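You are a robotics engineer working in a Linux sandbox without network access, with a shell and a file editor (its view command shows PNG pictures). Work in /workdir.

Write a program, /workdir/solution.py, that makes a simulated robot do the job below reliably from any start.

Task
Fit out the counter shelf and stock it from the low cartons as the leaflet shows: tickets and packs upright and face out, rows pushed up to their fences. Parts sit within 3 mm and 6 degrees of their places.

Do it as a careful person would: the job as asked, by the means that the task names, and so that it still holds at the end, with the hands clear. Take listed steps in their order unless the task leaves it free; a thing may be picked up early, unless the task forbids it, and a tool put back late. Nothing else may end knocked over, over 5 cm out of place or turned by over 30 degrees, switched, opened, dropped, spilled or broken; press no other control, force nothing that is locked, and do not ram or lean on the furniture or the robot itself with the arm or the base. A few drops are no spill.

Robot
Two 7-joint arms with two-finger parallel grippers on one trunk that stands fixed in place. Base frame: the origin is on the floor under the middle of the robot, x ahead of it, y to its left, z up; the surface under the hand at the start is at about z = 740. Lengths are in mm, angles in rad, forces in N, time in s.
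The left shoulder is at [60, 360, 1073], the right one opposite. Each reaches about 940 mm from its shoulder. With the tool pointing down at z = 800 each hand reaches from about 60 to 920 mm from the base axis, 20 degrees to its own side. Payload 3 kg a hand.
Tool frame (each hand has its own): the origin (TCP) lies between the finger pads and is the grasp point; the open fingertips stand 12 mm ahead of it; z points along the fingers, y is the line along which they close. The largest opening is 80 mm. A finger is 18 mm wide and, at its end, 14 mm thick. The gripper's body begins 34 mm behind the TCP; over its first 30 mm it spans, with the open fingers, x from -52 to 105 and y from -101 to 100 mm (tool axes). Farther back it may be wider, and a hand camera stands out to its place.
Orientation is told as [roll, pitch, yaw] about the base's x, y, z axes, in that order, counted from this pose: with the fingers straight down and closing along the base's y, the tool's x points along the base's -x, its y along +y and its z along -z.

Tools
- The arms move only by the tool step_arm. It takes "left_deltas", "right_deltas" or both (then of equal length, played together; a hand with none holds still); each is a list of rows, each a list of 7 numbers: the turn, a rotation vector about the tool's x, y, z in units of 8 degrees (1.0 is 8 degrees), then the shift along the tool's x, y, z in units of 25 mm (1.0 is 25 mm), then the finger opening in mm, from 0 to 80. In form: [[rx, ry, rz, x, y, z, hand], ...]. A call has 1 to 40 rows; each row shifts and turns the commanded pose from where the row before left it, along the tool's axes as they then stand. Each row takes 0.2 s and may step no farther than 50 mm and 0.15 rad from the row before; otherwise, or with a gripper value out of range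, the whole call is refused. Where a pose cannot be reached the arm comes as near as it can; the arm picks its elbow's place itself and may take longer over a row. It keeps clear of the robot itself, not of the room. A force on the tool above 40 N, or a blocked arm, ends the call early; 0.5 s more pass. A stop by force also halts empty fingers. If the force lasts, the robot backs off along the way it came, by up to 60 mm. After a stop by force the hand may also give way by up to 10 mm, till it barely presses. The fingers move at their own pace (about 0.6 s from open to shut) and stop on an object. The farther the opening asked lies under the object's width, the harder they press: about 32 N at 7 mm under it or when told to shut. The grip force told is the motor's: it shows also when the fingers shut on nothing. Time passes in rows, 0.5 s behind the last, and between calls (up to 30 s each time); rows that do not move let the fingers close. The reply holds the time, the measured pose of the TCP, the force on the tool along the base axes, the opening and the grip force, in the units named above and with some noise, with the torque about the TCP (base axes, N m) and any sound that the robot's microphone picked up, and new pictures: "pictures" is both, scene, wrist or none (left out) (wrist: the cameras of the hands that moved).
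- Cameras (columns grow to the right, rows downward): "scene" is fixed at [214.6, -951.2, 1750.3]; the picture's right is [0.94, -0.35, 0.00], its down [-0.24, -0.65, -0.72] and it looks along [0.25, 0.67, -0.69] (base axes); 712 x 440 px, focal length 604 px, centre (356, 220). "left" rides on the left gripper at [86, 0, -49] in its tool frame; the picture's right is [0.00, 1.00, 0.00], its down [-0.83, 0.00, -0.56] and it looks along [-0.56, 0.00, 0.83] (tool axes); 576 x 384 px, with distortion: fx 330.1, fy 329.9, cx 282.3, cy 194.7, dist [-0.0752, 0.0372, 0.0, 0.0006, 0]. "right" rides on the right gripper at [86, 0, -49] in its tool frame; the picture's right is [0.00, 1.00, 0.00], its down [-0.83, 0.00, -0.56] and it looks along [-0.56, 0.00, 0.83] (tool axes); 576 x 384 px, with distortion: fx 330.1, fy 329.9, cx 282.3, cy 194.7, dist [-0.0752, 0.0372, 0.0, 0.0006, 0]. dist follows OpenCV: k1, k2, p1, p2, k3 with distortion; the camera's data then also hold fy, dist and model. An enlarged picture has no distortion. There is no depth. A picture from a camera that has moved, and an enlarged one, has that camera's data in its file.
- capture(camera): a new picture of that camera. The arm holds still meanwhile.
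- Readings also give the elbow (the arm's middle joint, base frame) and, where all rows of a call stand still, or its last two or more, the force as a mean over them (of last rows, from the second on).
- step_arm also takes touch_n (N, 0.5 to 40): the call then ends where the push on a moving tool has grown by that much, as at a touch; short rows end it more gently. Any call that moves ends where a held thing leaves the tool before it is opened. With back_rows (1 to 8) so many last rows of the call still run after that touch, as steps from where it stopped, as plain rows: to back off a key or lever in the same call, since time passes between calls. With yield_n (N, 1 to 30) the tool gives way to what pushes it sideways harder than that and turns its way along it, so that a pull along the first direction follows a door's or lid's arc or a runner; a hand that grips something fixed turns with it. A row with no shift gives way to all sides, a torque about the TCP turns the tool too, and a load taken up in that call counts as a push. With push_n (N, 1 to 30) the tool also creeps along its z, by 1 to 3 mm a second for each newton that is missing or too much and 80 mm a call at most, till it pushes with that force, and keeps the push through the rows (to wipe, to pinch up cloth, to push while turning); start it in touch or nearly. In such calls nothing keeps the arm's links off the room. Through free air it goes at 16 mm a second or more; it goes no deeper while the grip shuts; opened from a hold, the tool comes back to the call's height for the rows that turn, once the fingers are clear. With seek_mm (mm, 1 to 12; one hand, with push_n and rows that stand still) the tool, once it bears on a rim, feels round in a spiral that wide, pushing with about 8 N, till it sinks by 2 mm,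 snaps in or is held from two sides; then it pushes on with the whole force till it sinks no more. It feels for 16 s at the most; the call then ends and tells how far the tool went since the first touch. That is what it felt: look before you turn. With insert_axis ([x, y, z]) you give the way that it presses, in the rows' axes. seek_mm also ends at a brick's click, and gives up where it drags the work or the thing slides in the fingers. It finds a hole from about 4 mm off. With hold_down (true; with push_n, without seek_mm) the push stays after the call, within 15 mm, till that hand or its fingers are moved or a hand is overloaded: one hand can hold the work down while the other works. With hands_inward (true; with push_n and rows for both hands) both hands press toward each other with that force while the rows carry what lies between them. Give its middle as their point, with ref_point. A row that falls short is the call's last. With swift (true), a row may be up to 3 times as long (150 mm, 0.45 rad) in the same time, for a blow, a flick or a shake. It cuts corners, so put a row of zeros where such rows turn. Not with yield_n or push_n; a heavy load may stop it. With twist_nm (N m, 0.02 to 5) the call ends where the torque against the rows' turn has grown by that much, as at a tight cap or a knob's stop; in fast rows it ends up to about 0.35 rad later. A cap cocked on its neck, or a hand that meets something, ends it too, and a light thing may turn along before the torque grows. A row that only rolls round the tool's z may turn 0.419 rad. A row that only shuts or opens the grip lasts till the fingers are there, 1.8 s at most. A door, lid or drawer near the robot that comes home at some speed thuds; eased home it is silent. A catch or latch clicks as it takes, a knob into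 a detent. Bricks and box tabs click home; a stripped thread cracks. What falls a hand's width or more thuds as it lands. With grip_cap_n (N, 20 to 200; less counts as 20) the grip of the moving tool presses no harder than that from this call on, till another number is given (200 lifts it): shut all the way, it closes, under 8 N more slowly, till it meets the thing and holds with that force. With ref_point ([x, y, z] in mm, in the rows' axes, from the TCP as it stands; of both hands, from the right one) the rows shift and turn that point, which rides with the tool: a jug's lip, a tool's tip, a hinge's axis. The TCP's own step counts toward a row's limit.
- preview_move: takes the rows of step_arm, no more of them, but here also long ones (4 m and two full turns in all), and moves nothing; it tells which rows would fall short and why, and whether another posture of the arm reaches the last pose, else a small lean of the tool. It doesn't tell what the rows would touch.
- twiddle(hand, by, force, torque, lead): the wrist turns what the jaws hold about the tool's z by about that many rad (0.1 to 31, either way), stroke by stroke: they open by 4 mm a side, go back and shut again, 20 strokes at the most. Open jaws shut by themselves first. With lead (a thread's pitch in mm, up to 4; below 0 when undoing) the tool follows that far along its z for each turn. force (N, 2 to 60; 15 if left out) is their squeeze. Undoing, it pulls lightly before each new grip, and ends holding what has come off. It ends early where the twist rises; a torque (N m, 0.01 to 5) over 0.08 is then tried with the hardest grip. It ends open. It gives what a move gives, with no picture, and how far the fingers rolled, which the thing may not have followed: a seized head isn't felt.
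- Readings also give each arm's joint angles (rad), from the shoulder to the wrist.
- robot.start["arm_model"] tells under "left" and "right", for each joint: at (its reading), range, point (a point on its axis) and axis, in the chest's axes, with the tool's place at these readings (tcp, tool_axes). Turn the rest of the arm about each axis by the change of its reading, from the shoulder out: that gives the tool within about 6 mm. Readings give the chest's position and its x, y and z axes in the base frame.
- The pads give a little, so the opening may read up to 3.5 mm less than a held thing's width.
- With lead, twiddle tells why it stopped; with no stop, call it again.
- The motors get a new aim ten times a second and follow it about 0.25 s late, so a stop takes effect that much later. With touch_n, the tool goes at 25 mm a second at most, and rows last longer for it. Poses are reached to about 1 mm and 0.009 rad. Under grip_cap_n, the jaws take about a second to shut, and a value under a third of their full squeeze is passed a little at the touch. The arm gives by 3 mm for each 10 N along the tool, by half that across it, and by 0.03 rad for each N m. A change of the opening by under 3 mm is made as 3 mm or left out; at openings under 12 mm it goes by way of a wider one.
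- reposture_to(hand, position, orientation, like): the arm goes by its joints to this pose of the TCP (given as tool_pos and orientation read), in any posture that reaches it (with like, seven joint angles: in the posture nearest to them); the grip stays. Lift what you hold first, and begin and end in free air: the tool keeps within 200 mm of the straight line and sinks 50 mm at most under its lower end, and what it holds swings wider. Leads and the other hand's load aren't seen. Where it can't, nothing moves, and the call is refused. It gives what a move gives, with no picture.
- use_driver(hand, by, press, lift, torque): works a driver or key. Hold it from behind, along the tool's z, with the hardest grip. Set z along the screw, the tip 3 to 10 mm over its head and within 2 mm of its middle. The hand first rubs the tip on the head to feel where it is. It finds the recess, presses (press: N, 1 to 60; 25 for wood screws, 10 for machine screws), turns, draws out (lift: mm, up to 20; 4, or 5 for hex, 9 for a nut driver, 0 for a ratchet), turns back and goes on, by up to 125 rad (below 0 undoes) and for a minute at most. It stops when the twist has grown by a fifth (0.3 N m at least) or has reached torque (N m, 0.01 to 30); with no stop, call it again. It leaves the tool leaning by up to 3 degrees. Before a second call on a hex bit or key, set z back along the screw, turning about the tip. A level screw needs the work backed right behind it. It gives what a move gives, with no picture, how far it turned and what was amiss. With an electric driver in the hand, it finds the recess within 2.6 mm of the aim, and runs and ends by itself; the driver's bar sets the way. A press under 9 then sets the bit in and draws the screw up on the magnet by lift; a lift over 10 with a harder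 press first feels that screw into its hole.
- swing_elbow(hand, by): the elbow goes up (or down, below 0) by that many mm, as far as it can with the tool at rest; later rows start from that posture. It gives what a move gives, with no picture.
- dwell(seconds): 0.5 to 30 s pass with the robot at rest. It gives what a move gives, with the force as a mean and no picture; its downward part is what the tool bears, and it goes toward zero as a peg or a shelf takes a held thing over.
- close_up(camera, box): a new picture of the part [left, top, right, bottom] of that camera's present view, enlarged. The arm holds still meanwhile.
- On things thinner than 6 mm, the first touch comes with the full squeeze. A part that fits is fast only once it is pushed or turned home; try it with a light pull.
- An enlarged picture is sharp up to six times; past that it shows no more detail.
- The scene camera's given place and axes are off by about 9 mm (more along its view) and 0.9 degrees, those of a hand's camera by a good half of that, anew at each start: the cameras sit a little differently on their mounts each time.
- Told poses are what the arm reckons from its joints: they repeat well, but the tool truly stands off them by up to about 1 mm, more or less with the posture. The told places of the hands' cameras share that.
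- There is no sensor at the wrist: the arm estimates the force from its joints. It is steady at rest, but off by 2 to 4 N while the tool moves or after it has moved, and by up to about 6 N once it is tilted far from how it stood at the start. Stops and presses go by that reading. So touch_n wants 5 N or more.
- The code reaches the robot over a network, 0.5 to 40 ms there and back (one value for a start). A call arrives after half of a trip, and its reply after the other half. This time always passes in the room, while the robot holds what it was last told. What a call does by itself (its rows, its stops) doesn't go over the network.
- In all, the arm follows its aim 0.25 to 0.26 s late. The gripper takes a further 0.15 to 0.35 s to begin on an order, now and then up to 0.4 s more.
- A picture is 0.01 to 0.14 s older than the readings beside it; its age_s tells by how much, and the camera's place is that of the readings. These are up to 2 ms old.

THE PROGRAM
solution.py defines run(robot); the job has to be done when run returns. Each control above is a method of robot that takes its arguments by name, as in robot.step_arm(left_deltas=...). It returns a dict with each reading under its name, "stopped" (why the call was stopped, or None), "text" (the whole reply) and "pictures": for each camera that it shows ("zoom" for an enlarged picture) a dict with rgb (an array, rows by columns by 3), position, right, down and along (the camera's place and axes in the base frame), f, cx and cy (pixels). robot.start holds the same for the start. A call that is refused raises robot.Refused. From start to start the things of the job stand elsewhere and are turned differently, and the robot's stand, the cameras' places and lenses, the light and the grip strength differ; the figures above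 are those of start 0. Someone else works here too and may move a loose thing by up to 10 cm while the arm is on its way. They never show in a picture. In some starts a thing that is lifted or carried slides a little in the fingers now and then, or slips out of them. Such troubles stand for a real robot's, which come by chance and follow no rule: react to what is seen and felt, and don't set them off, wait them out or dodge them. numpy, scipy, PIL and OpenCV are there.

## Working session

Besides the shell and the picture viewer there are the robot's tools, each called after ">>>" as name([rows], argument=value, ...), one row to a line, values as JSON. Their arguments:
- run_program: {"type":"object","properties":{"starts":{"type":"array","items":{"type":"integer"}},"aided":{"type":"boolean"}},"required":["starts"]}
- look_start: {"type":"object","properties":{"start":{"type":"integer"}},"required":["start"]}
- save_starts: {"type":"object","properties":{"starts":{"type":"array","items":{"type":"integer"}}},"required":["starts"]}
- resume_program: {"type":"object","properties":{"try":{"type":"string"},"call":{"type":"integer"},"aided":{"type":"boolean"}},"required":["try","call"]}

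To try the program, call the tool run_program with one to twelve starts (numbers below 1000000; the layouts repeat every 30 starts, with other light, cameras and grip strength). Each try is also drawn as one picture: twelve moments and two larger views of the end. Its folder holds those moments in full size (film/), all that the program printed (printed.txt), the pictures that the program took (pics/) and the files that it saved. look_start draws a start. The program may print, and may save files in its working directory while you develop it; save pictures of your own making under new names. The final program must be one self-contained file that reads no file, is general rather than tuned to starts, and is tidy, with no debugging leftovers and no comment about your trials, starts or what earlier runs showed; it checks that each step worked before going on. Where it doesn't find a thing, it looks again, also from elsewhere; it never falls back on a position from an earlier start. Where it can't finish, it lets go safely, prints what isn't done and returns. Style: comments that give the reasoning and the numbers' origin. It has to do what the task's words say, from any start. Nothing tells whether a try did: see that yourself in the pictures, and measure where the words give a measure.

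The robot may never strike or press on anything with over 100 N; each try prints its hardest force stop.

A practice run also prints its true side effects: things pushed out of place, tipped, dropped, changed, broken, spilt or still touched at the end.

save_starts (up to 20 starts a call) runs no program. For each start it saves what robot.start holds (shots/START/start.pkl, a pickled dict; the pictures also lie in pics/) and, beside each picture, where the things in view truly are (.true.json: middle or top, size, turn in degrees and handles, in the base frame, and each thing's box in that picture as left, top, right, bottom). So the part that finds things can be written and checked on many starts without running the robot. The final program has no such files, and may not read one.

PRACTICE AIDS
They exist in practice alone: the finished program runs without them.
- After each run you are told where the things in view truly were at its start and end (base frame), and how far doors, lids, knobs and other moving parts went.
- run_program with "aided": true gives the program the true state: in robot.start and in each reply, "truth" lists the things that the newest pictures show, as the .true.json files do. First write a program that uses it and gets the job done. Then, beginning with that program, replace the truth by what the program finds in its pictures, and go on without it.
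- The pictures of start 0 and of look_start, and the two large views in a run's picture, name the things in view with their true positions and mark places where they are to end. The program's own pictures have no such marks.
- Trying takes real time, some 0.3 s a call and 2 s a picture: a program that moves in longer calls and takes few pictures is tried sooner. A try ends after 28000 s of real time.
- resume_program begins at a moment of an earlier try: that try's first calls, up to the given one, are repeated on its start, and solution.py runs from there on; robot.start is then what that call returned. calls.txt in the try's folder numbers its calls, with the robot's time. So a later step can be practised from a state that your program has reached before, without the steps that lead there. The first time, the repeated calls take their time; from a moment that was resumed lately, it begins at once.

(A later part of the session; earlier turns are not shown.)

```bash
cd /workdir && cat src/50_righting.py
```

```text
# ---------------------------------------------------------------- standing it up again

# What the gripper shows from below, in the tool's frame: x from and to, y from and to, z, and
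# whether the part moves with the fingers. These are the pads, their flanks, the body and the camera.
UNDERSIDE = ((-9, 9, 0, 14, TIP, 1), (-9, 9, 0, 27, -12, 1), (-18, 18, 0, 101, -35, 0), (-52, 106, 0, 20, -44, 0))
GIVE = 2.5                 # fingertips may be sent this far into a floor: a touch stops them
HANDS_APART = 53.0         # two grippers that cross on one thing clear each other at this distance


def depth_in(points, boxes):
    """How far the points have to rise to be above all these upright boxes."""
    depth = 0.0
    for frame, half in boxes:
        local = frame.inverse()(points)
        depth = np.max((half[2] - local[:, 2]) * np.all(abs(local[:, :2]) < half[:2], 1), initial=depth)
    return depth


def clearance(pose, opening, boxes, spare=0):
    """How far the gripper has to rise from this pose to clear the boxes, with so much to spare beside it."""
    points = np.vstack([grid(np.linspace(x0 - spare, x1 + spare, 24), np.linspace(y0, y1, 18) + moves * opening / 2, z)
                        for x0, x1, y0, y1, z, moves in UNDERSIDE]).reshape(-1, 3)
    return depth_in(pose(np.vstack([points, points * [1, -1, 1]])), boxes)


def fingertips(arm, point, yaw):
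    """The hand with its tips at this point, turned the way round that suits the wrist."""
    return min((hand(*point + TIP * UP, yaw + turn) for turn in (0, np.pi)),
               key=lambda pose: abs(arm.angles(pose)[2] + 0.5 * arm.side))


def upper_face(kind, frame):
    """The middle of a lying thing's upper face."""
    return kind.middle(frame).origin + kind.thickness / 2 * UP


def press(arm, kind, point, yaw):
    """Sets the fingertips, spread along a thing, on this point of it; returns their height."""
    pose = fingertips(arm, point, yaw)
    arm.opening = 0.25 * kind.length
    arm.move(*arm.way_to(pose.at_height(CLEAR_Z - 30)))
    if not arm.touch_down(pose.shifted(12 * UP), pose.shifted(-14 * UP)) or arm.pose.origin[2] > pose.origin[2] + 12:
        raise Trouble("the fingertips did not come down on it")
    return arm.pose.origin[2] - TIP


def drag(arm, *poses):
    """Takes the thing along under the fingertips, whose rubber holds better than any floor."""
    stopped = arm.feel(*poses, pace=3, push_n=5)
    arm.move(arm.pose.shifted(20 * UP), pace=4)
    if stopped:
        raise Trouble("it could not be dragged")


def haul(arm, kind, point, yaw, shift, turn=0.0):
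    """Shifts a lying thing, and turns it, by this point of its upper face."""
    press(arm, kind, point, yaw)
    drag(arm, arm.pose.moved(shift, turn))


def slide(arm, kind, frame, along, shift):
    """Shifts a standing pack by a pinch so far along it, near its end."""
    grasp = frame @ grip_on(arm, kind, arm.side * along)
    arm.opening = kind.thickness + 4
    arm.move(*arm.way_to(grasp.shifted(60 * UP)))
    if arm.touch_down(grasp.shifted(20 * UP), grasp) and arm.pose.origin[2] > grasp.origin[2] + 10:
        raise Trouble("the fingers did not get round its end")
    arm.grip(0, grip_cap_n=20)
    arm.feel(arm.pose.shifted(shift), pace=2, touch_n=8)
    let_go(arm)


def tip_up(arm, kind, frame):
    """Stands a leaning pack up by drawing its highest edge round the edge that it stands on."""
    lean = lean_of(frame)
    if lean < 0:
        frame, lean = frame @ HALF_TURN, -lean
    wide, tall = kind.thickness - 2 * PACK_ROUNDING, kind.height - 2 * PACK_ROUNDING
    span, balance = np.hypot(wide, tall), np.arctan2(wide, tall)
    high = press(arm, kind, frame([-wide / 2, 0, -PACK_ROUNDING]) + PACK_ROUNDING * UP, heading(frame))
    # Pictures make a steep lean look less than it is; then the height of that edge tells it better.
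    felt = balance + np.arccos(min((high - CARTON_Z - 2 * PACK_ROUNDING + 1) / span, 1))
    log('TIP', np.degrees(lean), np.degrees(felt), high)
    lean = np.clip(felt, lean, lean + 0.3)

    def edge(angle):
        back = span * np.sin(angle - balance) + 2 * PACK_ROUNDING * angle
        return Frame.at(yaw=heading(frame))([back, 0, span * np.cos(angle - balance)])

    drag(arm, *(arm.pose.shifted(edge(angle) - edge(lean)) for angle in np.linspace(lean, 0, 16)))


def plough(arm, kind, frame, boxes):
    """Pushes a steeply leaning pack from behind, if there is room, over the carton's wall. It rises
    on its foot, or else it slides until it lies flat."""
    if lean_of(frame) < 0:
        frame = frame @ HALF_TURN
    lean, rear = lean_of(frame), frame([kind.thickness / 2 - PACK_ROUNDING, 0, -PACK_ROUNDING])
    stroke = (kind.height - 2 * PACK_ROUNDING) * np.sin(lean) + PACK_ROUNDING * lean
    touching = Frame.at(*rear[:2], CARTON_Z + max(CARTON.height, kind.height - 43), heading(frame))
    way = [fingertips(arm, touching([PACK_ROUNDING + 9 + x, 0, 0]), heading(frame)) for x in (7, 3 - stroke, 8 - stroke)]
    if not arm.reaches(way[0]) or any(clearance(pose, 0.25 * kind.length, boxes) for pose in way):
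        return False
    arm.opening = 0.25 * kind.length
    sweep(arm, way)
    return True


def roll_up(arm, kind, frame):
    """Stands a lying pack up on its foot, if it is too tall to fit between the fingers: one
    fingertip hooks under the top while the other bears on the face near the foot."""
    floor = press(arm, kind, upper_face(kind, frame), heading(frame)) - kind.thickness
    foot = Frame.at(*frame([0, 0, -kind.height])[:2], floor, np.arctan2(*frame.axes[1::-1, 2]))
    camera = -arm.side * np.sign(foot.axes[0, 0]) * np.pi / 2
    hook, rise = 6.5, kind.thickness - 6.5      # the hooking tip's height, and the other's above it

    def holding(angle, opening):
        # The hand turns with the pack, but by 0.9 rad at most, or its body would meet the floor.
        edge = Frame([PACK_ROUNDING, 0, PACK_ROUNDING])
        pack = foot @ edge @ Frame.at(-PACK_ROUNDING * angle, pitch=-angle) @ edge.inverse()
        tilt = max(np.arcsin(rise / opening), angle - 0.9)
        return pack @ Frame.at(kind.height, 0, hook, pitch=tilt) @ hand(-opening / 2, 0, TIP, camera)

    last, beyond = holding(0, kind.span), 8 * foot.axes[:, 0]
    arm.move(arm.pose.shifted(30 * UP))
    arm.opening = kind.span
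    arm.move(*arm.way_to(last.shifted(beyond + 110 * UP)))
    if arm.touch_down(last.shifted(beyond + 56 * UP), last.shifted(beyond + 50 * UP)):
        raise Trouble("something is in the way of the hand")
    arm.reply = arm.robot.swing_elbow(hand=arm.name, by=-90)     # keeps the wrist off its stop
    if arm.feel(last.shifted(beyond + 3 * UP), last.shifted(3 * UP), touch_n=8):
        if np.linalg.norm(arm.pose.origin - last.origin) > 7:
            raise Trouble("the fingers did not get round it")
    arm.move(last.shifted(-2 * UP), pace=2)
    for degrees in range(0, 86, 5):
        arm.opening = kind.span * np.interp(degrees, [50, 75], [1, 0.75])
        pose = holding(np.radians(degrees), arm.opening)
        ease = np.clip(0.25 * (arm.force[2] - 10), -1.5, 3)      # about 10 N keep the foot from sliding
        arm.move((arm.pose @ last.inverse() @ pose).shifted(ease * UP))
        last = pose
    arm.move(arm.pose.shifted(8 * UP), arm.pose.shifted(25 * UP - 3 * beyond), pace=5)


def sweep(arm, way):
    """Lowers the open fingers at the start of the way and moves them slowly along it."""
    arm.move(*arm.way_to(way[0].shifted(45 * UP)))
    arm.touch_down(way[0].shifted(9 * UP), way[0])
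    short = max(0, arm.pose.origin[2] - way[0].origin[2])
    if short > 9:
        raise Trouble("the fingers did not get round it")
    arm.feel(*(pose.shifted(share * short * UP) for pose, share in zip(way, np.linspace(1.3, 0, len(way)))),
             pace=3, touch_n=8)


def straddling(arm, kind, frame, along, angle, back, depth):
    """The hand across the top of a plate that has swung on its foot to this lean; so far back
    from the top toward the foot, and with the tips so far under the top."""
    foot = Frame.at(*frame([0, 0, -kind.height]), heading(frame))
    x, z = kind.height * np.sin(angle) - np.sign(lean_of(frame)) * back, kind.height * np.cos(angle)
    return foot @ grip_on(arm, kind, along).at_height(z - depth + TIP).shifted([x, 0, 0])


def pull_up(arm, kind, frame, home, boxes, bite):
    """Takes a leaning plate: one finger catches its top edge and swings it up about its foot, going
    deeper as it does, and then both close on it. Where the boxes are in the way the fingers keep
    higher; if that leaves less than this bite, nothing is done."""
    lean = lean_of(frame)
    opening = 22 if abs(lean) < 0.9 else 30      # the other finger has to clear the sloping face
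    back = opening / 2 - 1
    stages = [(lean, back - 6, 9), *((lean + share * (np.sign(lean) * back / kind.height - lean), back,
                                      9 + 16 * share ** 2) for share in np.linspace(0, 1, 9))]

    def plan(along):
        way = [straddling(arm, kind, frame, along, *stage) for stage in stages]
        rises = np.array([clearance(pose, opening, boxes) for pose in way])
        rises[-1] = max(rises[-1], clearance(way[-1], kind.thickness, boxes))
        lack = max(0, bite - min(np.array(stages)[:, 2] - rises))
        return lack, rises.max() + abs(along) / 20, along, [pose.shifted(rise * UP) for pose, rise in zip(way, rises)]

    lack, _, along, way = min(map(plan, np.linspace(-1, 1, 21) * (kind.length / 2 - 8)))
    if lack:
        return False
    arm.opening = opening
    sweep(arm, way)
    close_on(arm, Load(kind, grip_on(arm, kind, along).at_height(-8), kind.thickness, home), kind.squeeze)
    return True


def shove(arm, kind, frame, boxes):
    """Pushes a leaning plate 30 mm along, so that its end comes free of the one it leans on."""
    for end in (1, -1):
        way = [straddling(arm, kind, frame, end * (kind.length / 2 + past), lean_of(frame), -3, 22)
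               for past in (16, -21, -17)]
        if arm.reaches(way[0]) and not clearance(way[0], 22, boxes):
            arm.opening = 22
            sweep(arm, way)
            return True
    return False


def blocked(kind, middle, shift, turn, boxes):
    """Whether a lying plate would run into one of the boxes if it were shifted and turned so."""
    face = [[0, y, z] for y in np.linspace(-0.47, 0.47, 24) * kind.length
            for z in np.linspace(-1, 1, 8) * (kind.height / 2 - 5)]
    way = [middle.moved(share * shift, share * turn)(face) for share in np.linspace(0.1, 1, 10)]
    return depth_in(np.vstack(way), boxes) > 0


def facing(kind, frame):
    """Only a ticket has a face that matters; another plate is counted the way that suits the wrist."""
    return frame if kind in TICKETS or frame.axes[1, 1] > 0 else frame @ HALF_TURN


def bedding(pose, opening, boxes):
    """The shift and roll that let each fingertip sink by up to 4 mm, where there is no floor under it."""
    tips = [grid([-9, 0, 9], side * (opening / 2 + np.arange(-4, 15, 2)), TIP + 4 + GIVE) for side in (1, -1)]
    sinks = [max(0, 4 - depth_in(pose(tip.reshape(-1, 3)), boxes)) for tip in tips]
    return Frame.at(z=np.mean(sinks), roll=(sinks[0] - sinks[1]) / (opening + 14))


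def edge_grip(arms, kind, frame, boxes, spare):
    """An arm and its grip on a lying thing's top and foot, with so much room to spare between the
    fingers and the boxes; or None. The grip leaves enough of the thing free for the other hand."""
    upper, end = np.sign(frame.axes[2, 0]), kind.length / 2 - 9
    alongs = [HANDS_APART / 2] if kind.is_pack else np.arange(HANDS_APART - end, end, 3)
    for along in sorted(alongs, key=lambda along: abs(along - HANDS_APART / 2)):
        for arm in arms:
            grip = (Frame.at(0, arm.side * along, -kind.height / 2, pitch=upper * np.pi / 2)
                    @ hand(0, 0, max(1, TIP - kind.thickness / 2), -arm.side * np.pi / 2))
            if arm.reaches(frame @ grip) and not any(clearance(frame @ grip, opening, boxes, max(spare, 0))
                                                     for opening in (kind.span + 2 * spare, kind.height)):
                return arm, grip if kind.is_pack else grip @ bedding(frame @ grip, kind.span, boxes)
    return None


def take_flat(arm, kind, frame, grip):
    """Takes a lying thing by its top and foot. For a pack, a touch first tells its height exactly."""
    if kind.is_pack:
        face = upper_face(kind, frame)
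        frame = frame.shifted((press(arm, kind, face, heading(frame)) - face[2]) * UP)
    grasp = frame @ grip
    above = grasp @ Frame([0, 0, -7 - kind.thickness])
    arm.move(arm.pose.at_height(max(arm.pose.origin[2], above.origin[2] + 60)))
    arm.opening = kind.span
    arm.move(*arm.way_to(above.shifted(50 * UP), 0 if kind.is_pack else CLEAR_Z))
    arm.touch_down(above, grasp)
    if np.linalg.norm(arm.pose.origin - grasp.origin) > 5:
        raise Trouble("the fingers did not get round it")
    close_on(arm, Load(kind, grip, kind.height, frame), GENTLE)


def hand_over(giver, taker, home):
    """Passes a thing that is held by top and foot to the other hand, which takes it by its faces.
    Each hand leans by 45 degrees, so that neither wrist is strained."""
    kind, grip = giver.load.kind, giver.load.grip
    upper = np.sign(grip.origin[0])
    meet = Frame.at(430, 0, 1000, roll=giver.side * np.pi / 4) @ Frame.at(yaw=upper * giver.side * np.pi / 2)
    hold = grip_on(taker, kind, HANDS_APART - giver.side * grip.origin[1])
    giver.move(*giver.way_to(meet @ grip), pace=CARRY_PACE)
    taker.opening = kind.thickness + 21
    taker.move(meet @ hold @ Frame([30, 0, -130]), meet @ hold @ Frame([0, 0, -50]))
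    try:
        if taker.feel(meet @ hold, touch_n=6):
            raise Trouble("the other hand did not get round it")
        close_on(taker, Load(kind, hold, kind.thickness, home), kind.squeeze)
        giver.load = None
    finally:
        empty = giver if taker.load else taker
        empty.grip(empty.width + 12)
        empty.move(empty.pose @ Frame([0, 0, -40]), empty.pose @ Frame([40, 0, -130]))
```

```bash
cd /workdir && cat src/60_job.py | head -420
```

```text
# ---------------------------------------------------------------- the job

FENCE_X = -2.1             # midway between the front rail and the deck
RACK_X = -122.0            # about where the rack's middle is, from the shelf
WIDE_GAP = 98.0            # room for a lying divider and two fingers, or to turn a lying ticket
ATTEMPTS, MOVES = 5, 20    # at most: tries of one step, and moves to stand one thing up

# A lavender pack is so tall that fingers cannot push it low enough: it would tip. So it is set
# down leaning back by this much, which makes room for the front finger, and rocks upright against
# the row as the fingers leave.
LEAN = np.radians(13)

# The leaflet's stages in their order. A step tells what goes where, in the shelf's frame.
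STAGES = [[(DIVIDER, DECK_DEPTH / 2, y) for y in GROOVES],
          [(kind, FENCE_X, y) for kind, y in zip((LONG_FENCE, SHORT_FENCE, LONG_FENCE), LANES)],
          [(kind, HOLDER_X, y) for kind, y in zip(TICKETS, LANES)],
          *([(kind, (i + 0.5) * kind.thickness, y) for i in range(count)]
            for kind, y, count in zip(PACKS, LANES, (3, 3, 4)))]
STEPS = sum(STAGES, [])

# A thing that was seen to stand. Only the best sightings of a kind are sure; the others are
# kept in case one of those proves wrong.
Thing = namedtuple("Thing", "kind frame sure")


class Stray:
    """A thing that fell: where it last was, and how the moves to stand it up have gone."""

    def __init__(self, kind, frame):
        self.kind, self.frame = kind, frame
        self.moves = self.failures = 0
        self.tried = Counter()


def seat_of(kind, x, y, side=1):
    """A thing's place, in the shelf's frame. A divider may go in either way round."""
    return Frame.at(x, y, kind.height - SEAT_DEPTH * (not kind.is_pack), side * np.pi / 2 * (kind is DIVIDER))


def overlaps(kind, frame, other):
    """Whether the other frame lies so near a thing that it cannot be that of a second one."""
    return np.all(abs(frame.inverse()(other.origin)[:2]) < (kind.thickness / 2 + 12, kind.length / 2))


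class Job:
    def __init__(self, robot):
        self.robot = robot
        self.arms = [Arm(robot, "left"), Arm(robot, "right")]
        self.shelf = Frame.at(500, 40, DECK_Z)
        self.active, self.parked = None, set()
        self.standing = []       # things that wait to be taken
        self.placed = {}         # seat: the kind there, and its frame in the shelf's
        self.strays = []         # things that fell and are not stood up yet
        self.homes = {}          # kind: where the last one was taken from
        self.rack = None         # the rack's middle, at its floor
        self.rack_place = None   # where that was at first

    # ---- sharing the room between the arms

    def use(self, arm):
        """Sends the other arm out of the way, to its own side and with its elbow up."""
        for other in self.arms:
            if other is not arm and other not in self.parked:
                aside = hand(400, other.side * 620, 1050, -other.side * 0.8)
                try:
                    other.move(*other.way_to(aside, 950))
                except Trouble:      # it cannot rise straight up from where it is
                    other.move(aside)
                other.take_posture(ELBOW_UP)
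                self.parked.add(other)
        self.parked.discard(arm)
        self.active = arm
        return arm

    def nearest(self, *places):
        return min(self.arms, key=lambda arm: max(map(arm.stretch, places)))

    def worker(self, place):
        """The nearer arm, unless the place is too close under its shoulder."""
        return min(self.arms, key=lambda arm: max(arm.stretch(place), REACH * (arm.stretch(place) < NEAR)))

    def choose_grip(self, kind, frame, goal):
        """The arm and grip for a thing. A plate is taken off its middle, so that the camera sees
        past its end; a pack only where the arm would not reach it or its goal otherwise."""
        if kind.is_pack:
            first = self.nearest(goal if self.between_cartons(frame) else frame)
            alongs = np.array([0, 0.25, -0.25]) * kind.length
        else:
            first, alongs = self.nearest(frame, goal), [max(0, kind.length / 2 - 60)]

        def drawbacks(way):
            arm, grip = way
            return not arm.reaches(frame @ grip), arm is not first, not arm.reaches(goal @ grip)

        return min(((arm, grip_on(arm, kind, along)) for along in alongs for arm in self.arms),
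                   key=drawbacks)

    # ---- finding things

    def between_cartons(self, frame):
        return abs(self.shelf.inverse()(frame.origin)[1]) < SHELF_HALF

    def on_shelf(self, frame):
        return self.between_cartons(frame) and self.shelf.inverse()(frame.origin)[0] > -40

    def missing(self, kind):
        return sum(other is kind and (x, y) not in self.placed for other, x, y in STEPS)

    def boxes(self):
        """Boxes round all loose things whose places are known."""
        return [*(kind.box(frame) for kind, frame, sure in self.standing if sure),
                *(kind.box(self.shelf @ seat) for kind, seat in self.placed.values())]

    def forget(self, kind, frame):
        """Drops all sightings within a thing's outline."""
        self.standing = [thing for thing in self.standing if not overlaps(kind, frame, thing.frame)]

    def survey(self, packs, shift):
        """Notes roughly where all packs or all plates stand, from high above the cartons or the rack."""
        found, pictures = {kind: [] for kind in KINDS if kind.is_pack == packs and self.missing(kind)}, []
        for x, y in ((40, 370), (40, -350)) if packs else ((-135, 100), (-135, -80)):
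            middle = self.shelf @ Frame([x + shift[0], y + shift[1], 0])
            arm = self.use(self.nearest(middle))
            picture = arm.look_down(middle.at_height(1150 if packs else 1100).origin,
                                    0 if packs else arm.side * np.pi / 2)
            pictures.append(picture)
            for kind in found:
                if packs:
                    seen = sightings(picture, kind, middle.at_height(CARTON_Z + kind.height), (290, 130), 0.45, 4)
                    seen = [sighting for sighting in seen if genuine(picture, kind, *sighting)]
                else:
                    seen = sightings(picture, kind, middle.at_height(RACK_Z + kind.height), (110, 230), 0.15, 5)
                    seen = [sighting for sighting in seen if sighting[0] > 0.55 * seen[0][0]]
                found[kind] += [(score, frame) for score, frame in seen
                                if not (self.between_cartons if packs else self.on_shelf)(frame)]
        self.standing = [thing for thing in self.standing if thing.kind.is_pack and self.between_cartons(thing.frame)]
        for kind, seen in found.items():
            frames = []
            for _, frame in sorted(seen, key=lambda sighting: -sighting[0]):
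                if not any(overlaps(kind, other, frame) for other in frames):
                    frames.append(frame)
            count = self.missing(kind) - sum(thing.kind is kind for thing in self.strays + self.standing)
            self.standing += [Thing(kind, frame, rank < count) for rank, frame in enumerate(frames)]
        if not packs:
            self.rack = find_rack(pictures, self.rack, self.boxes())
            self.rack_place = self.rack_place or self.rack
        surveyed(self)

    def pick(self, kind, frame, goal):
        """Measures the thing that was seen here and takes it; returns the arm, or None if it is gone."""
        arm = None
        while frame:
            chosen, grip = self.choose_grip(kind, frame, goal)
            if chosen is arm:
                self.forget(kind, frame)
                if not self.on_shelf(frame):
                    self.homes[kind] = frame
                take(arm, kind, frame, grip)
                return arm
            arm = self.use(chosen)
            frame = inspect(arm, kind, frame)
        return None

    def fetch(self, kind, spot):
        """Finds a thing of this kind and takes it; returns the arm that holds it."""
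        goal, gone = self.shelf @ spot, []

        def order(thing):
            # The front of a lane is the easiest to reach, so it gets the packs from farthest away.
            if kind.is_pack:
                return not thing.sure, not self.on_shelf(thing.frame), -self.nearest(thing.frame).stretch(goal)
            return not thing.sure, abs(thing.frame.origin[1] - goal.origin[1]) * (self.missing(kind) > 1)

        if (self.missing(kind) <= sum(stray.kind is kind for stray in self.strays)
                and not any(thing.kind is kind and thing.sure for thing in self.standing)):
            raise Trouble("it has fallen and could not be stood up")
        for shift in (None, (0, 0), (-70, 70), (70, -70)):
            if shift:
                self.survey(kind.is_pack, shift)
            for thing in sorted((thing for thing in self.standing if thing.kind is kind), key=order):
                self.standing.remove(thing)
                arm = self.pick(kind, thing.frame, goal)
                if arm:
                    return arm
                gone.append(thing.frame)
        if not gone:
            raise Trouble("it was not found")
        self.homes[kind] = gone[0]
        raise Astray("it no longer stands where it was", kind, gone[0])

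    # ---- things that fell

    def note_rack(self, rack):
        """If the rack has shifted, its slots and what stands in them have too."""
        before, self.rack = self.rack, rack

        def followed(kind, frame):
            x, y, _ = before.inverse()(frame.origin)
            slot = self.rack @ Frame([RACK_SLOTS[abs(RACK_SLOTS - x).argmin()], y, kind.height])
            stays = kind.is_pack or self.on_shelf(frame) or np.linalg.norm(slot.origin - frame.origin) < 3
            return frame if stays else slot

        self.standing = [Thing(kind, followed(kind, frame), sure) for kind, frame, sure in self.standing]
        self.homes = {kind: followed(kind, frame) for kind, frame in self.homes.items()}

    def search(self, kind, last):
        """The frame of a stray thing, looked for where it last was and then all round there."""
        for shift in ((0, 0), (150, 0), (0, 170), (0, -170), (-150, 0)):
            near = last.shifted([*shift, 0])
            for _ in range(2):
                pictures = look_round(self.use(self.worker(near)), near)
                if not kind.is_pack:
                    self.note_rack(find_rack(pictures, self.rack, self.boxes()))
                frame = locate(pictures, kind, near, self.boxes())
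                if not frame:
                    break
                middle = kind.middle(frame).origin
                if np.linalg.norm((middle - near.origin)[:2]) < 70:
                    return frame
                near = Frame(middle, last.axes)
        return None

    def free_spot(self, arm, kind):
        """A place for a pack on the rack, which is empty by now."""
        spots = [arm.shelf @ Frame.at(RACK_X, arm.side * y, kind.height + RAILS_Z - DECK_Z, arm.side * np.pi / 2)
                 for y in (150, 90, 30, -30, -90, -150, 210, -210)]
        return min(spots, key=lambda spot: (depth_in(spot([[0, 0, -40]]), self.boxes()),
                                            not arm.reaches(spot @ grip_on(arm, kind, HANDS_APART / 2))))

    def set_aside(self, thing):
        """Moves a pack out of its carton."""
        kind, frame, _ = thing
        self.standing.remove(thing)
        arm = self.pick(kind, frame, frame)
        if not arm:
            raise Astray("it no longer stands where it was", kind, frame)
        spot = self.free_spot(arm, kind)
        stand(arm, spot, 0)
        self.standing.append(Thing(kind, spot, True))

    def clear_out(self, carton, reach):
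        """Sets aside the packs within this reach along a carton, the tallest first; returns whether
        there were any."""
        def inside(things):
            return [thing for thing in things if np.all(abs(carton.inverse()(thing.frame.origin)[:2]) < (80, reach))]

        def waiting():
            return inside(thing for thing in self.standing if thing.sure)

        others = waiting()
        for thing in others:         # the fall may have shifted them, or tipped them over as well
            self.standing.remove(thing)
            frame = inspect(self.use(self.worker(thing.frame)), thing.kind, thing.frame)
            if frame:
                self.standing.append(Thing(thing.kind, frame, True))
            else:
                self.strays.append(Stray(thing.kind, thing.frame))
        for stray in inside(self.strays):
            if not stray.moves:
                others.append(stray)
                self.recover(stray)
        for _ in range(2 * len(others)):
            thing = max(waiting(), key=lambda thing: (thing.kind is LAVENDER, thing.kind.length), default=None)
            if thing and not self.make_room(thing):
                self.set_aside(thing)
        return bool(others)

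    def obstacles(self, carton=None):
        """The boxes that fingers must keep out of."""
        walls = [(carton @ Frame([x * 79, y * 159, 0]), (82 - 79 * abs(x), 162 - 159 * abs(y), 2))
                 for x, y in ((1, 0), (-1, 0), (0, 1), (0, -1)) if carton]
        floors = [(Frame(), (2000, 2000, BENCH_Z)), (self.rack.at_height(0), (*RACK_HALF, RAILS_Z)),
                  (self.shelf.at_height(0), (-LEDGE_X, SHELF_HALF, RAILS_Z)), *fittings(self.shelf),
                  (self.shelf @ Frame([DECK_DEPTH / 2, 0, -10]), (DECK_DEPTH / 2, SHELF_HALF, 10))]
        return [*self.boxes(), back_wall(self.shelf), *walls,
                *((frame.shifted(-GIVE * UP), half) for frame, half in floors)]

    def pass_back(self, stray, frame, carton=None):
        """Takes a lying thing by its top and foot, if there is room, and passes it to the other hand.
        After a miss the fingers come down a little to one side."""
        kind, arms = stray.kind, sorted(self.arms, key=lambda arm: arm.stretch(frame))
        for spare in (5, 1, -2):
            way = edge_grip(arms, kind, frame, self.obstacles(carton), spare)
            if way:
                giver, grip = way
                taker = arms[giver is arms[0]]
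                take_flat(self.use(giver), kind, frame, grip.shifted([0, wrap(3 * stray.failures, 9), 0]))
                self.parked.clear()
                hand_over(giver, taker, self.free_spot(taker, kind) if kind.is_pack else self.homes[kind])
                self.use(taker).move((taker.load.home @ taker.load.grip).at_height(VIEWS_Z), pace=CARRY_PACE)
                taker.take_posture(ELBOW_UP)
                return True
        return False

    def right_pack(self, kind, frame, stray):
        """One move toward standing a pack up."""
        arm, middle, carton = self.active, kind.middle(frame), None
        if abs(lean_of(frame)) < 1.3 and stray.tried["tip"] < 3:
            stray.tried["tip"] += 1
            if abs(lean_of(frame)) > 0.6 and plough(arm, kind, frame, self.obstacles()):
                return
            if abs(lean_of(frame)) < 0.9:
                return tip_up(arm, kind, frame)
        if not self.between_cartons(middle):
            guess = Frame.at(*middle.origin[:2], BENCH_Z + CARTON.height, np.pi / 2)
            score, carton = sightings(arm.look_down(middle.at_height(1150).origin), CARTON, guess, (60, 150), 0.45)[0]
            log('CARTON', score, carton.origin, np.degrees(carton.yaw))
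            carton = carton if score > 0.05 else None
        fits = kind.height < kind.span
        if fits and not stray.failures % 2 and self.pass_back(stray, facing(kind, frame), carton):
            return
        if carton:
            # Rolling it up takes the whole carton: the pack's foot has to lie in the middle of it.
            way = carton.axes[:, 1] * np.sign(carton.axes[:, 1] @ frame.axes[:, 2])
            shift = (carton.origin + (kind.height / 2 + 8) * way * (not fits) - middle.origin) * [1, 1, 0]
            if fits and self.clear_out(Frame(middle.origin, carton.axes), 125) or self.clear_out(carton, 170):
                return
            if np.linalg.norm(shift) > 12:
                turn = wrap(carton.yaw + np.pi / 2 - heading(frame), np.pi)
                return haul(arm, kind, upper_face(kind, frame), heading(frame), shift, turn)
        if fits or self.on_shelf(middle):
            raise Trouble("there is no room to take it")
        roll_up(arm, kind, frame)
        self.use(None)

    def shift_rack(self, by):
        """Hauls the rack toward the shelf, by a free pair of its rails."""
        arm = self.use(self.worker(self.rack))
        point = min((self.rack.at_height(RAILS_Z)([x, 0, 0]) for x in RACK_SLOTS[2:]),
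                    key=lambda point: clearance(fingertips(arm, point, self.rack.yaw), 40, self.boxes()))
        haul(arm, DIVIDER, point, self.rack.yaw, by * self.rack.axes[:, 0])
        self.note_rack(self.rack @ Frame([by, 0, 0]))

    def return_rack(self):
        off = self.rack.inverse()(self.rack_place.origin)[0]
        if abs(off) > 20:
            self.shift_rack(off)

    def fit_gap(self, kind, middle):
        """Suits the gap between rack and shelf to a plate that has fallen into it. If the plate rests on
        one side, a narrower gap makes it stand out enough to be pressed on. If it lies on the bench,
        a wider one makes room for the fingers."""
        x, y, _ = self.shelf.inverse()(middle.origin)
        gap = self.rack.inverse()(self.shelf([LEDGE_X, y, 0]))[0] - RACK_HALF[0]
        rests = middle.origin[2] + kind.height / 2 * abs(middle.axes[2, 2]) > RAILS_Z - 1
        by = max(0, gap - (kind.height - 20)) if rests else min(0, gap - WIDE_GAP)
        log('GAP', gap, rests, by)
        if not 0 < LEDGE_X - x < gap or abs(by) < 4:
            return False
        self.shift_rack(by)
        return True

    def draw_in(self, kind, middle):
        """Draws a plate that hangs into the gap beside the rack a stroke toward the rack's middle. The
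        fingertips hold it level while they are over the outer pair of rails, or over the holders."""
        x = self.rack.inverse()(middle.origin)[0]
        spots = np.array([[0, y, z] for y in np.linspace(-1, 1, 11) * kind.length / 4
                          for z in np.linspace(-1, 1, 21) * min(kind.height / 2 - 9, 16)])
        for ledge in (self.rack.at_height(RAILS_Z) @ Frame([np.sign(x) * RACK_SLOTS[-1], 0, 0]),
                      self.shelf @ Frame([HOLDER_X, 0, HOLDER_Z])):
            outside = np.sign(x) * (ledge.inverse() @ middle)(spots)[:, 0]
            best = np.argmin(5 * abs(outside) + np.linalg.norm(spots, axis=1))
            spot, shift = middle(spots[best]), -np.sign(x) * (outside[best] + 15) * ledge.axes[:, 0]
            rests = -10 < outside[best] < 12 and spot[2] > RAILS_Z - 2
            if abs(x) > RACK_SLOTS[-1] and rests and not blocked(kind, middle, shift, 0, self.boxes()):
                haul(self.active, kind, np.r_[spot[:2], ledge.origin[2] + kind.thickness], heading(middle), shift)
                return True
        return False

    def drag_free(self, kind, middle):
        """Drags a plate that lies flat to the nearest place on the same floor where there is room to
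        take it, and turns it square on the way. Along the rails it slides best."""
        floor, half = self.rack.at_height(RAILS_Z), np.subtract(RACK_HALF, 8)
        if middle.origin[2] < RACK_Z:
            floor, half = self.shelf.at_height(BENCH_Z), np.array([160, 170])
        elif self.on_shelf(middle):
            floor, half = self.shelf @ Frame([DECK_DEPTH / 2, 0, 0]), np.array([DECK_DEPTH / 2, SHELF_HALF])
        if np.any(abs(floor.inverse()(middle.origin)) > [*half + (8, 70), 10]):
            return False
        flat = Frame.at(*middle.origin[:2], floor.origin[2] + kind.thickness / 2, heading(middle),
                        np.sign(lean_of(middle)) * np.pi / 2)
        boxes, turns = self.obstacles(), wrap(floor.yaw - heading(middle) + np.pi / 2 * np.arange(4))
        ways = sorted((3 * abs(x) + abs(y) + 100 * abs(turn), x, y, turn) for turn in turns[abs(turns) < 2]
                      for x in range(-80, 81, 4) for y in (-120, -60, -20, 0, 20, 60, 120) if np.hypot(x, y) > 5)
        for spare in (5, 1):
            for _, x, y, turn in ways:
                shift = floor.axes @ [x, y, 0]
                goal = flat.moved(shift, turn)
                if (np.all(abs(floor.inverse()(goal.origin)[:2]) <= half)
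                        and not blocked(kind, flat, shift, turn, boxes)
                        and edge_grip(self.arms, kind, facing(kind, kind.top(goal)), boxes, spare)):
                    haul(self.active, kind, flat.origin, heading(middle), shift, turn)
                    return True
        return False

    def can_wait(self, kind, frame):
        """A plate that lies low and off the deck is in nobody's way, and is easier to get at once the
        others of its kind have left the rack."""
        corners = frame([[0, y * kind.length, z] for y in (-0.5, 0.5) for z in (0, -kind.height)])
        x, _, z = self.shelf.inverse()(corners).max(0)
        return x < RAIL[0] and z < 5 and any(thing.kind is kind and thing.sure for thing in self.standing)

    def right_plate(self, kind, frame, stray):
        """One move toward standing a plate in the rack again; returns whether there was room for any.
        The likeliest move comes first, but after three tries it makes way for the others."""
        arm, frame, lean = self.active, facing(kind, frame), abs(lean_of(frame))
        moves = {
            "swing": lambda: lean < 1.2 and pull_up(arm, kind, frame, self.homes[kind], self.obstacles(), 6),
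            "graze": lambda: lean < 1.2 and pull_up(arm, kind, frame, self.homes[kind], self.obstacles(), 2),
            "shove": lambda: lean < 1.2 and shove(arm, kind, frame, self.boxes()),
            "take": lambda: np.sin(lean) > 0.93 and self.pass_back(stray, frame),
            "draw": lambda: self.draw_in(kind, kind.middle(frame)),
            "gap": lambda: self.fit_gap(kind, kind.middle(frame)),
            "drag": lambda: self.drag_free(kind, kind.middle(frame))}
        names = "swing shove graze draw" if lean < 0.9 else "take draw gap swing drag graze"
        for name in sorted(names.split(), key=lambda name: stray.tried[name] // 3):
            stray.tried[name] += 1
            log('MOVE', name)
```

```bash
cd /workdir && sed -n 421,720p src/60_job.py
```

```text
            if moves[name]():
                return True
            stray.tried[name] -= 1
        log('MOVE none')
        return False

    def stands_again(self, kind, frame):
        """Whether a thing stands upright about here; if so it is noted for taking."""
        arm = self.use(self.worker(frame))
        guess = Frame.at(*frame.origin, heading(frame))
        frame = inspect(arm, kind, guess, (10, 25))
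        if not frame or abs(guess.inverse()(frame.origin)[0]) > 5 + kind.thickness / 4:
            return False
        if kind.is_pack:
            floors = np.array([CARTON_Z, RAILS_Z, DECK_Z] if self.between_cartons(frame) else [CARTON_Z])
            frame = frame.at_height(min(floors + kind.height, key=lambda z: abs(z - 2 - frame.origin[2])))
        else:
            frame = frame.shifted(gauge(arm, kind, frame)[1] * UP)
        self.forget(kind, frame)
        self.standing.insert(0, Thing(kind, frame, True))
        return True

    def fell_into_slot(self, kind, last):
        """Whether a plate stands in the slot that it was over, of the rack or of the shelf."""
        slots = [self.homes[kind], *(self.shelf @ seat_of(*step) for step in STEPS if step[0] is kind)]
        return any(overlaps(kind, slot, last) and self.stands_again(kind, slot) for slot in slots)

    def neighbour(self, kind, frame):
        """The gap between a thing's top and the nearest thing that stands beside it, and that thing."""
        beside = [(abs(thing.frame.inverse()(frame.origin)), thing) for thing in self.standing
                  if thing.sure and thing.frame is not frame]
        return min(((x - (kind.thickness + thing.kind.thickness) / 2, thing) for (x, y, _), thing in beside
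                    if y < (kind.length + thing.kind.length) / 2), key=lambda pair: pair[0], default=(np.inf, None))

    def propped(self, kind, frame):
        """A thing that leans on its neighbour is half hidden, and may seem to stand upright. A plate
        cannot do that there; a pack can, but is then about 4 mm lower than it is over its edge."""
        gap, other = self.neighbour(kind, frame)
        if abs(lean_of(frame)) > 0.3 or gap > 8:
            return frame
        if not kind.is_pack:
            lean = -0.5 * np.sign(frame.inverse()(self.homes[kind].origin)[0])
            return Frame.at(*frame.origin[:2], RACK_Z + kind.height * np.cos(lean), heading(frame), lean)
        side = np.sign(frame.inverse()(other.frame.origin)[0])
        high = press(self.active, kind, frame([-6 * side, 0, 2]), heading(frame))
        log('PROPPED', high - CARTON_Z - kind.height)
        return Frame.at(*frame.origin, heading(frame), 0.38 * side * (high > CARTON_Z + kind.height + 1))

    def make_room(self, thing):
        """Makes room for a finger beside a pack, if that is needed; returns whether it was. A taller
        neighbour is set aside, and from any other the pack is drawn away by its end."""
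        kind, frame, _ = thing
        gap, other = self.neighbour(kind, frame)
        log('GAP', gap, other and other.kind.name)
        taller = other.kind.height - kind.height if other else 0
        if gap > np.interp(taller, [-20, 0, 20], [-5, 25, 27.5]):      # a finger widens upward
            return False
        if taller > 10:
            self.set_aside(other)
        else:
            x, y, _ = frame.inverse()(other.frame.origin)
            along = np.clip(y - np.copysign(other.kind.length / 2 - 3, y), -kind.length / 3, kind.length / 3)
            shift = -np.sign(x) * (28 - gap) * frame.axes[:, 0]
            slide(self.use(self.worker(frame)), kind, frame, along, shift)
            self.standing[self.standing.index(thing)] = Thing(kind, frame.shifted(shift), True)
        return True

    def recover(self, stray):
        """Stands a stray thing up, so that it can be taken as before. One that there is no room for
        stays stray, and gets another try when its neighbours are gone."""
        kind = stray.kind
        while stray in self.strays and stray.moves < MOVES:
            stray.moves += 1
            if not kind.is_pack and self.fell_into_slot(kind, stray.frame):
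                return self.strays.remove(stray)
            frame = self.search(kind, stray.frame)
            if not frame:
                stray.moves += MOVES // 5
                raise Trouble("it is lost")
            frame = self.propped(kind, frame)
            stray.frame = kind.middle(frame)
            if abs(lean_of(frame)) < 0.17 and self.stands_again(kind, frame):
                self.strays.remove(stray)
                if kind.is_pack:
                    self.make_room(self.standing[0])
                return
            if kind.is_pack:
                self.right_pack(kind, frame, stray)
            elif self.can_wait(kind, frame) or not self.right_plate(kind, frame, stray):
                return
            for arm in self.arms:
                if arm.load:
                    stray.frame = arm.load.home
                    put_back(self.use(arm))
            stray.failures = 0

    # ---- dividers, fences and tickets

    def fit(self, kind, x, y):
        if (x, y) not in self.placed:
            arm = self.fetch(kind, seat_of(kind, x, y, 0))
            seat = seat_of(kind, x, y, arm.side)
            if kind in TICKETS:
                # Tickets stand near the bench's edge; they leave it before they are lifted high.
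                inward = max(0, RACK_X - self.shelf.inverse()(arm.pose.origin)[0])
                arm.move(arm.pose.shifted(SAG * UP), arm.pose.shifted([inward, 0, SAG]), pace=CARRY_PACE)
            # A divider ends at the back wall, so it comes down past the wall a little in front of it.
            hover = seat.shifted([-6.0 if kind is DIVIDER else 0, 0, SEAT_DEPTH + SAG])
            carry(arm, arm.shelf @ hover)
            if arm.feel(arm.shelf @ hover @ arm.load.grip, touch_n=8):
                raise Trouble("something is in the way of its slot")
            boxes = [other.box(arm.shelf @ place) for other, place in [*self.placed.values(), (kind, hover)]]
            place = shelf_in(arm.look(), boxes) @ seat
            held(arm, kind, 'carried')
            if not slot_in(arm, place, 2):
                raise Trouble("it did not go into its slot")
            let_go(arm)
            self.placed[x, y] = kind, seat
        self.straighten(*self.placed[x, y])

    def straighten(self, kind, seat):
        """A slot has play, and a plate that is let go may tip over to one side of it."""
        arm = self.use(self.worker(self.shelf @ seat))
        place = arm.shelf @ seat
        for attempt in range(8):
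            lean, high = gauge(arm, kind, place)
            if abs(high) > 4 or abs(lean) > 8:
                raise Astray("it does not sit in its slot", kind, place)
            if abs(lean) < 2.7 + 0.1 * attempt:
                return
            nudge(arm, kind, place, lean)
        raise Trouble("it leans in its slot")

    # ---- packs

    def check_row(self, arm, kind, seats):
        """Checks that packs stand at these seats; returns how far back from its seat the last is."""
        offsets = []
        for i, seat in enumerate(reversed(seats)):
            place = arm.shelf @ seat
            if i % 2 == 0:       # a picture is sure to show two of them
                picture = arm.look_down(place.origin + VIEW_HEIGHT * UP)
            score, seen = sightings(picture, kind, place, (kind.thickness / 3, 8), 0.08)[0]
            off = place.inverse() @ seen
            log('row', arm.robot.n, round(score, 2), off.origin, round(np.degrees(off.yaw), 1))
            if score < 0.22 or abs(off.yaw) > 0.2:
                raise Astray("it does not stand in its row", kind, place)
            offsets.append(off.origin[0])
        lane(arm, kind)
        return offsets[0]

    def push(self, kind, seat, gap):
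        """Pushes a pack up to its seat from behind, with the fingers spread and as low as the
        gripper's body allows. The hand leans back a little, so that only the tips touch."""
        back, y = seat.origin[0] + kind.thickness / 2, seat.origin[1]
        arm = self.use(self.nearest(self.shelf @ seat))
        low, behind = kind.height - 43, back + gap + 4
        lean = 0.06 if arm.excess(arm.shelf @ hand(behind + 11, y, 100, 0, 0.14)) else 0.14

        def tips(x, z):
            return arm.shelf @ hand(x, y, z, 0, lean) @ Frame([-9, 0, -TIP])

        arm.opening = 0.4 * kind.length
        way = [tips(behind, low)]
        if behind > DECK_DEPTH - 24:
            # Too near the back wall for the fingers: they make room while they go down.
            behind = max(behind - 2, DECK_DEPTH - 23)
            way = [tips(behind, kind.height - 16), tips(DECK_DEPTH - 26, min(kind.height - 22, WALL_HEIGHT + 3)),
                   tips(DECK_DEPTH - 28, low)]
        arm.move(*arm.way_to(tips(behind, kind.height + 20)))
        if arm.feel(*way, touch_n=8) and arm.pose.origin[2] > way[-1].origin[2] + 6:
            raise Trouble("the fingers did not get behind the row")
        arm.feel(tips(back + 0.3, low), pace=3, touch_n=8)
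        log('pushed', arm.pose.origin - tips(back, low).origin)
        arm.move(arm.pose.shifted([3, 0, 2]), arm.pose.shifted([6, 0, 58]), pace=12)

    def stock(self, kind, x, y):
        seat = Frame([x, y, kind.height])
        row = sorted(key for key, (other, _) in self.placed.items() if other is kind and key[0] < x)
        if len(row) < x // kind.thickness:
            raise Trouble("a pack in front of it is missing")
        if (x, y) not in self.placed:
            slack = self.placed[row[-1]][1].origin[0] - row[-1][0] if row else 0
            spot = seat.shifted([slack + FINGER_GAP if row else 0, 0, 0])
            leant = seat.shifted([0.3 * len(row), 0, 0]) @ leaning(kind, LEAN)
            leans = kind is LAVENDER and bool(row)
            arm = self.fetch(kind, leant.shifted([slack + 3, 0, 0]) if leans else spot)
            if not arm.reaches(self.shelf @ spot @ arm.load.grip) and kind is not LAVENDER:
                # Too far for this arm: the other takes over from the right lane, which is still empty.
                relay = arm.shelf @ Frame([kind.thickness / 2 + 8, LANES[2], kind.height])
                stand(arm, relay, 0)
                self.standing.append(Thing(kind, relay, True))
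                arm = self.fetch(kind, spot)
            if leans and not arm.excess(arm.shelf @ leant.shifted([slack + 3, 0, 0]) @ arm.load.grip):
                stand(arm, arm.shelf @ leant, 3, slack)
                self.close_up(kind, [*row, (x, y)])
            else:
                stand(arm, arm.shelf @ spot.shifted([0 if row else 0.5, 0, 0]), 3 if row else 5)
                self.placed[x, y] = kind, spot
        row.append((x, y))
        for _ in range(3):
            arm = self.use(self.active or self.nearest(self.shelf @ seat))
            gap = self.placed[x, y][1].origin[0] - x + self.check_row(arm, kind, [self.placed[key][1] for key in row])
            if gap < 2 or (kind is LAVENDER and len(row) < 4):
                return
            self.push(kind, seat, gap)
            self.close_up(kind, row)
        raise Trouble("its row is not pushed up to the fence")

    def close_up(self, kind, row):
        self.placed.update({key: (kind, Frame([*key, kind.height])) for key in row})

    # ---- carrying on after trouble

    def free_hands(self):
        """Puts back what a hand holds, and takes both arms out of the way."""
        for arm in sorted(self.arms, key=lambda arm: bool(arm.load)):
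            if arm.load:
                kind, home = arm.load.kind, arm.load.home
                put_back(self.use(arm))
                raise Astray("it was put back", kind, home)
            if arm not in self.parked:
                arm.opening = max(arm.opening, arm.width + 4 * (arm.read("grip_force") > 5))
                arm.feel(arm.within_reach(arm.pose.at_height(max(arm.pose.origin[2], CLEAR_Z))), pace=12)
        self.use(None)

    def attempt(self, action, stray=None):
        """Runs the action; returns what went wrong, or None. After trouble the hands are freed,
        and a thing that went astray is noted, unless it is the stray one that was being seen to."""
        problem = None
        for act in (action, *[self.free_hands] * 3):
            try:
                act()
                break
            except Astray as astray:
                log('ASTRAY', astray); print('\n', self.robot.n, astray.kind.name, astray, end=';')
                problem = problem or astray
                if not stray or stray.kind is not astray.kind:
                    stray = Stray(astray.kind, astray.frame)
                    self.strays.append(stray)
                stray.frame = astray.frame
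                self.placed = {key: (kind, seat) for key, (kind, seat) in self.placed.items()
                               if np.linalg.norm(self.shelf(seat.origin) - astray.frame.origin) > 8}
            except (Trouble, self.robot.Refused) as trouble:
                log('TROUBLE', trouble); 'stood up' in str(trouble) or print('', self.robot.n, trouble, end=';')
                problem = problem or trouble
        return problem

    def gather(self, kind):
        """Sees to the stray things of a kind, the least handled first, and again after trouble."""
        for _ in range(3):
            strays = [stray for stray in self.strays if stray.kind is kind]
            for stray in sorted(strays, key=lambda stray: stray.moves):
                stray.failures += bool(self.attempt(lambda: self.recover(stray), stray))
            if strays and not kind.is_pack and not any(stray in self.strays for stray in strays):
                self.attempt(self.return_rack)
            if not any(stray.failures and stray in self.strays for stray in strays):
                return

    def do(self, kind, x, y):
        """One step of the leaflet, tried again after trouble; returns what went wrong, or None."""
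        for _ in range(ATTEMPTS):
            log('=====', kind.name, x, y)
            self.gather(kind)
            problem = self.attempt(lambda: (self.stock if kind.is_pack else self.fit)(kind, x, y))
            if not problem:
                break
        return problem

    def begin(self):
        for arm in self.arms:
            calibrate(self.use(arm))
            self.shelf, self.rack = arm.shelf, (arm.shelf @ Frame([RACK_X, 0, 0])).at_height(RACK_Z)

    def run(self):
        problem = self.attempt(self.begin) and self.attempt(self.begin)
        problems = dict.fromkeys(STEPS, problem or "its turn did not come")
        for stage in [] if problem else STAGES:
            for step in stage + stage[:-1]:      # a second go, with the rest of the stage out of the way
                problems[step] = problems[step] and self.do(*step)
        self.attempt(lambda: self.use(None))
        for (kind, x, y), problem in problems.items():
            if problem or (x, y) not in self.placed:
                print(f"Not done: the {kind.name} at ({x:.0f}, {y:.0f}) on the shelf:",
                      problem or "it did not stay in its place")


def run(robot):
    Job(robot).run()
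```

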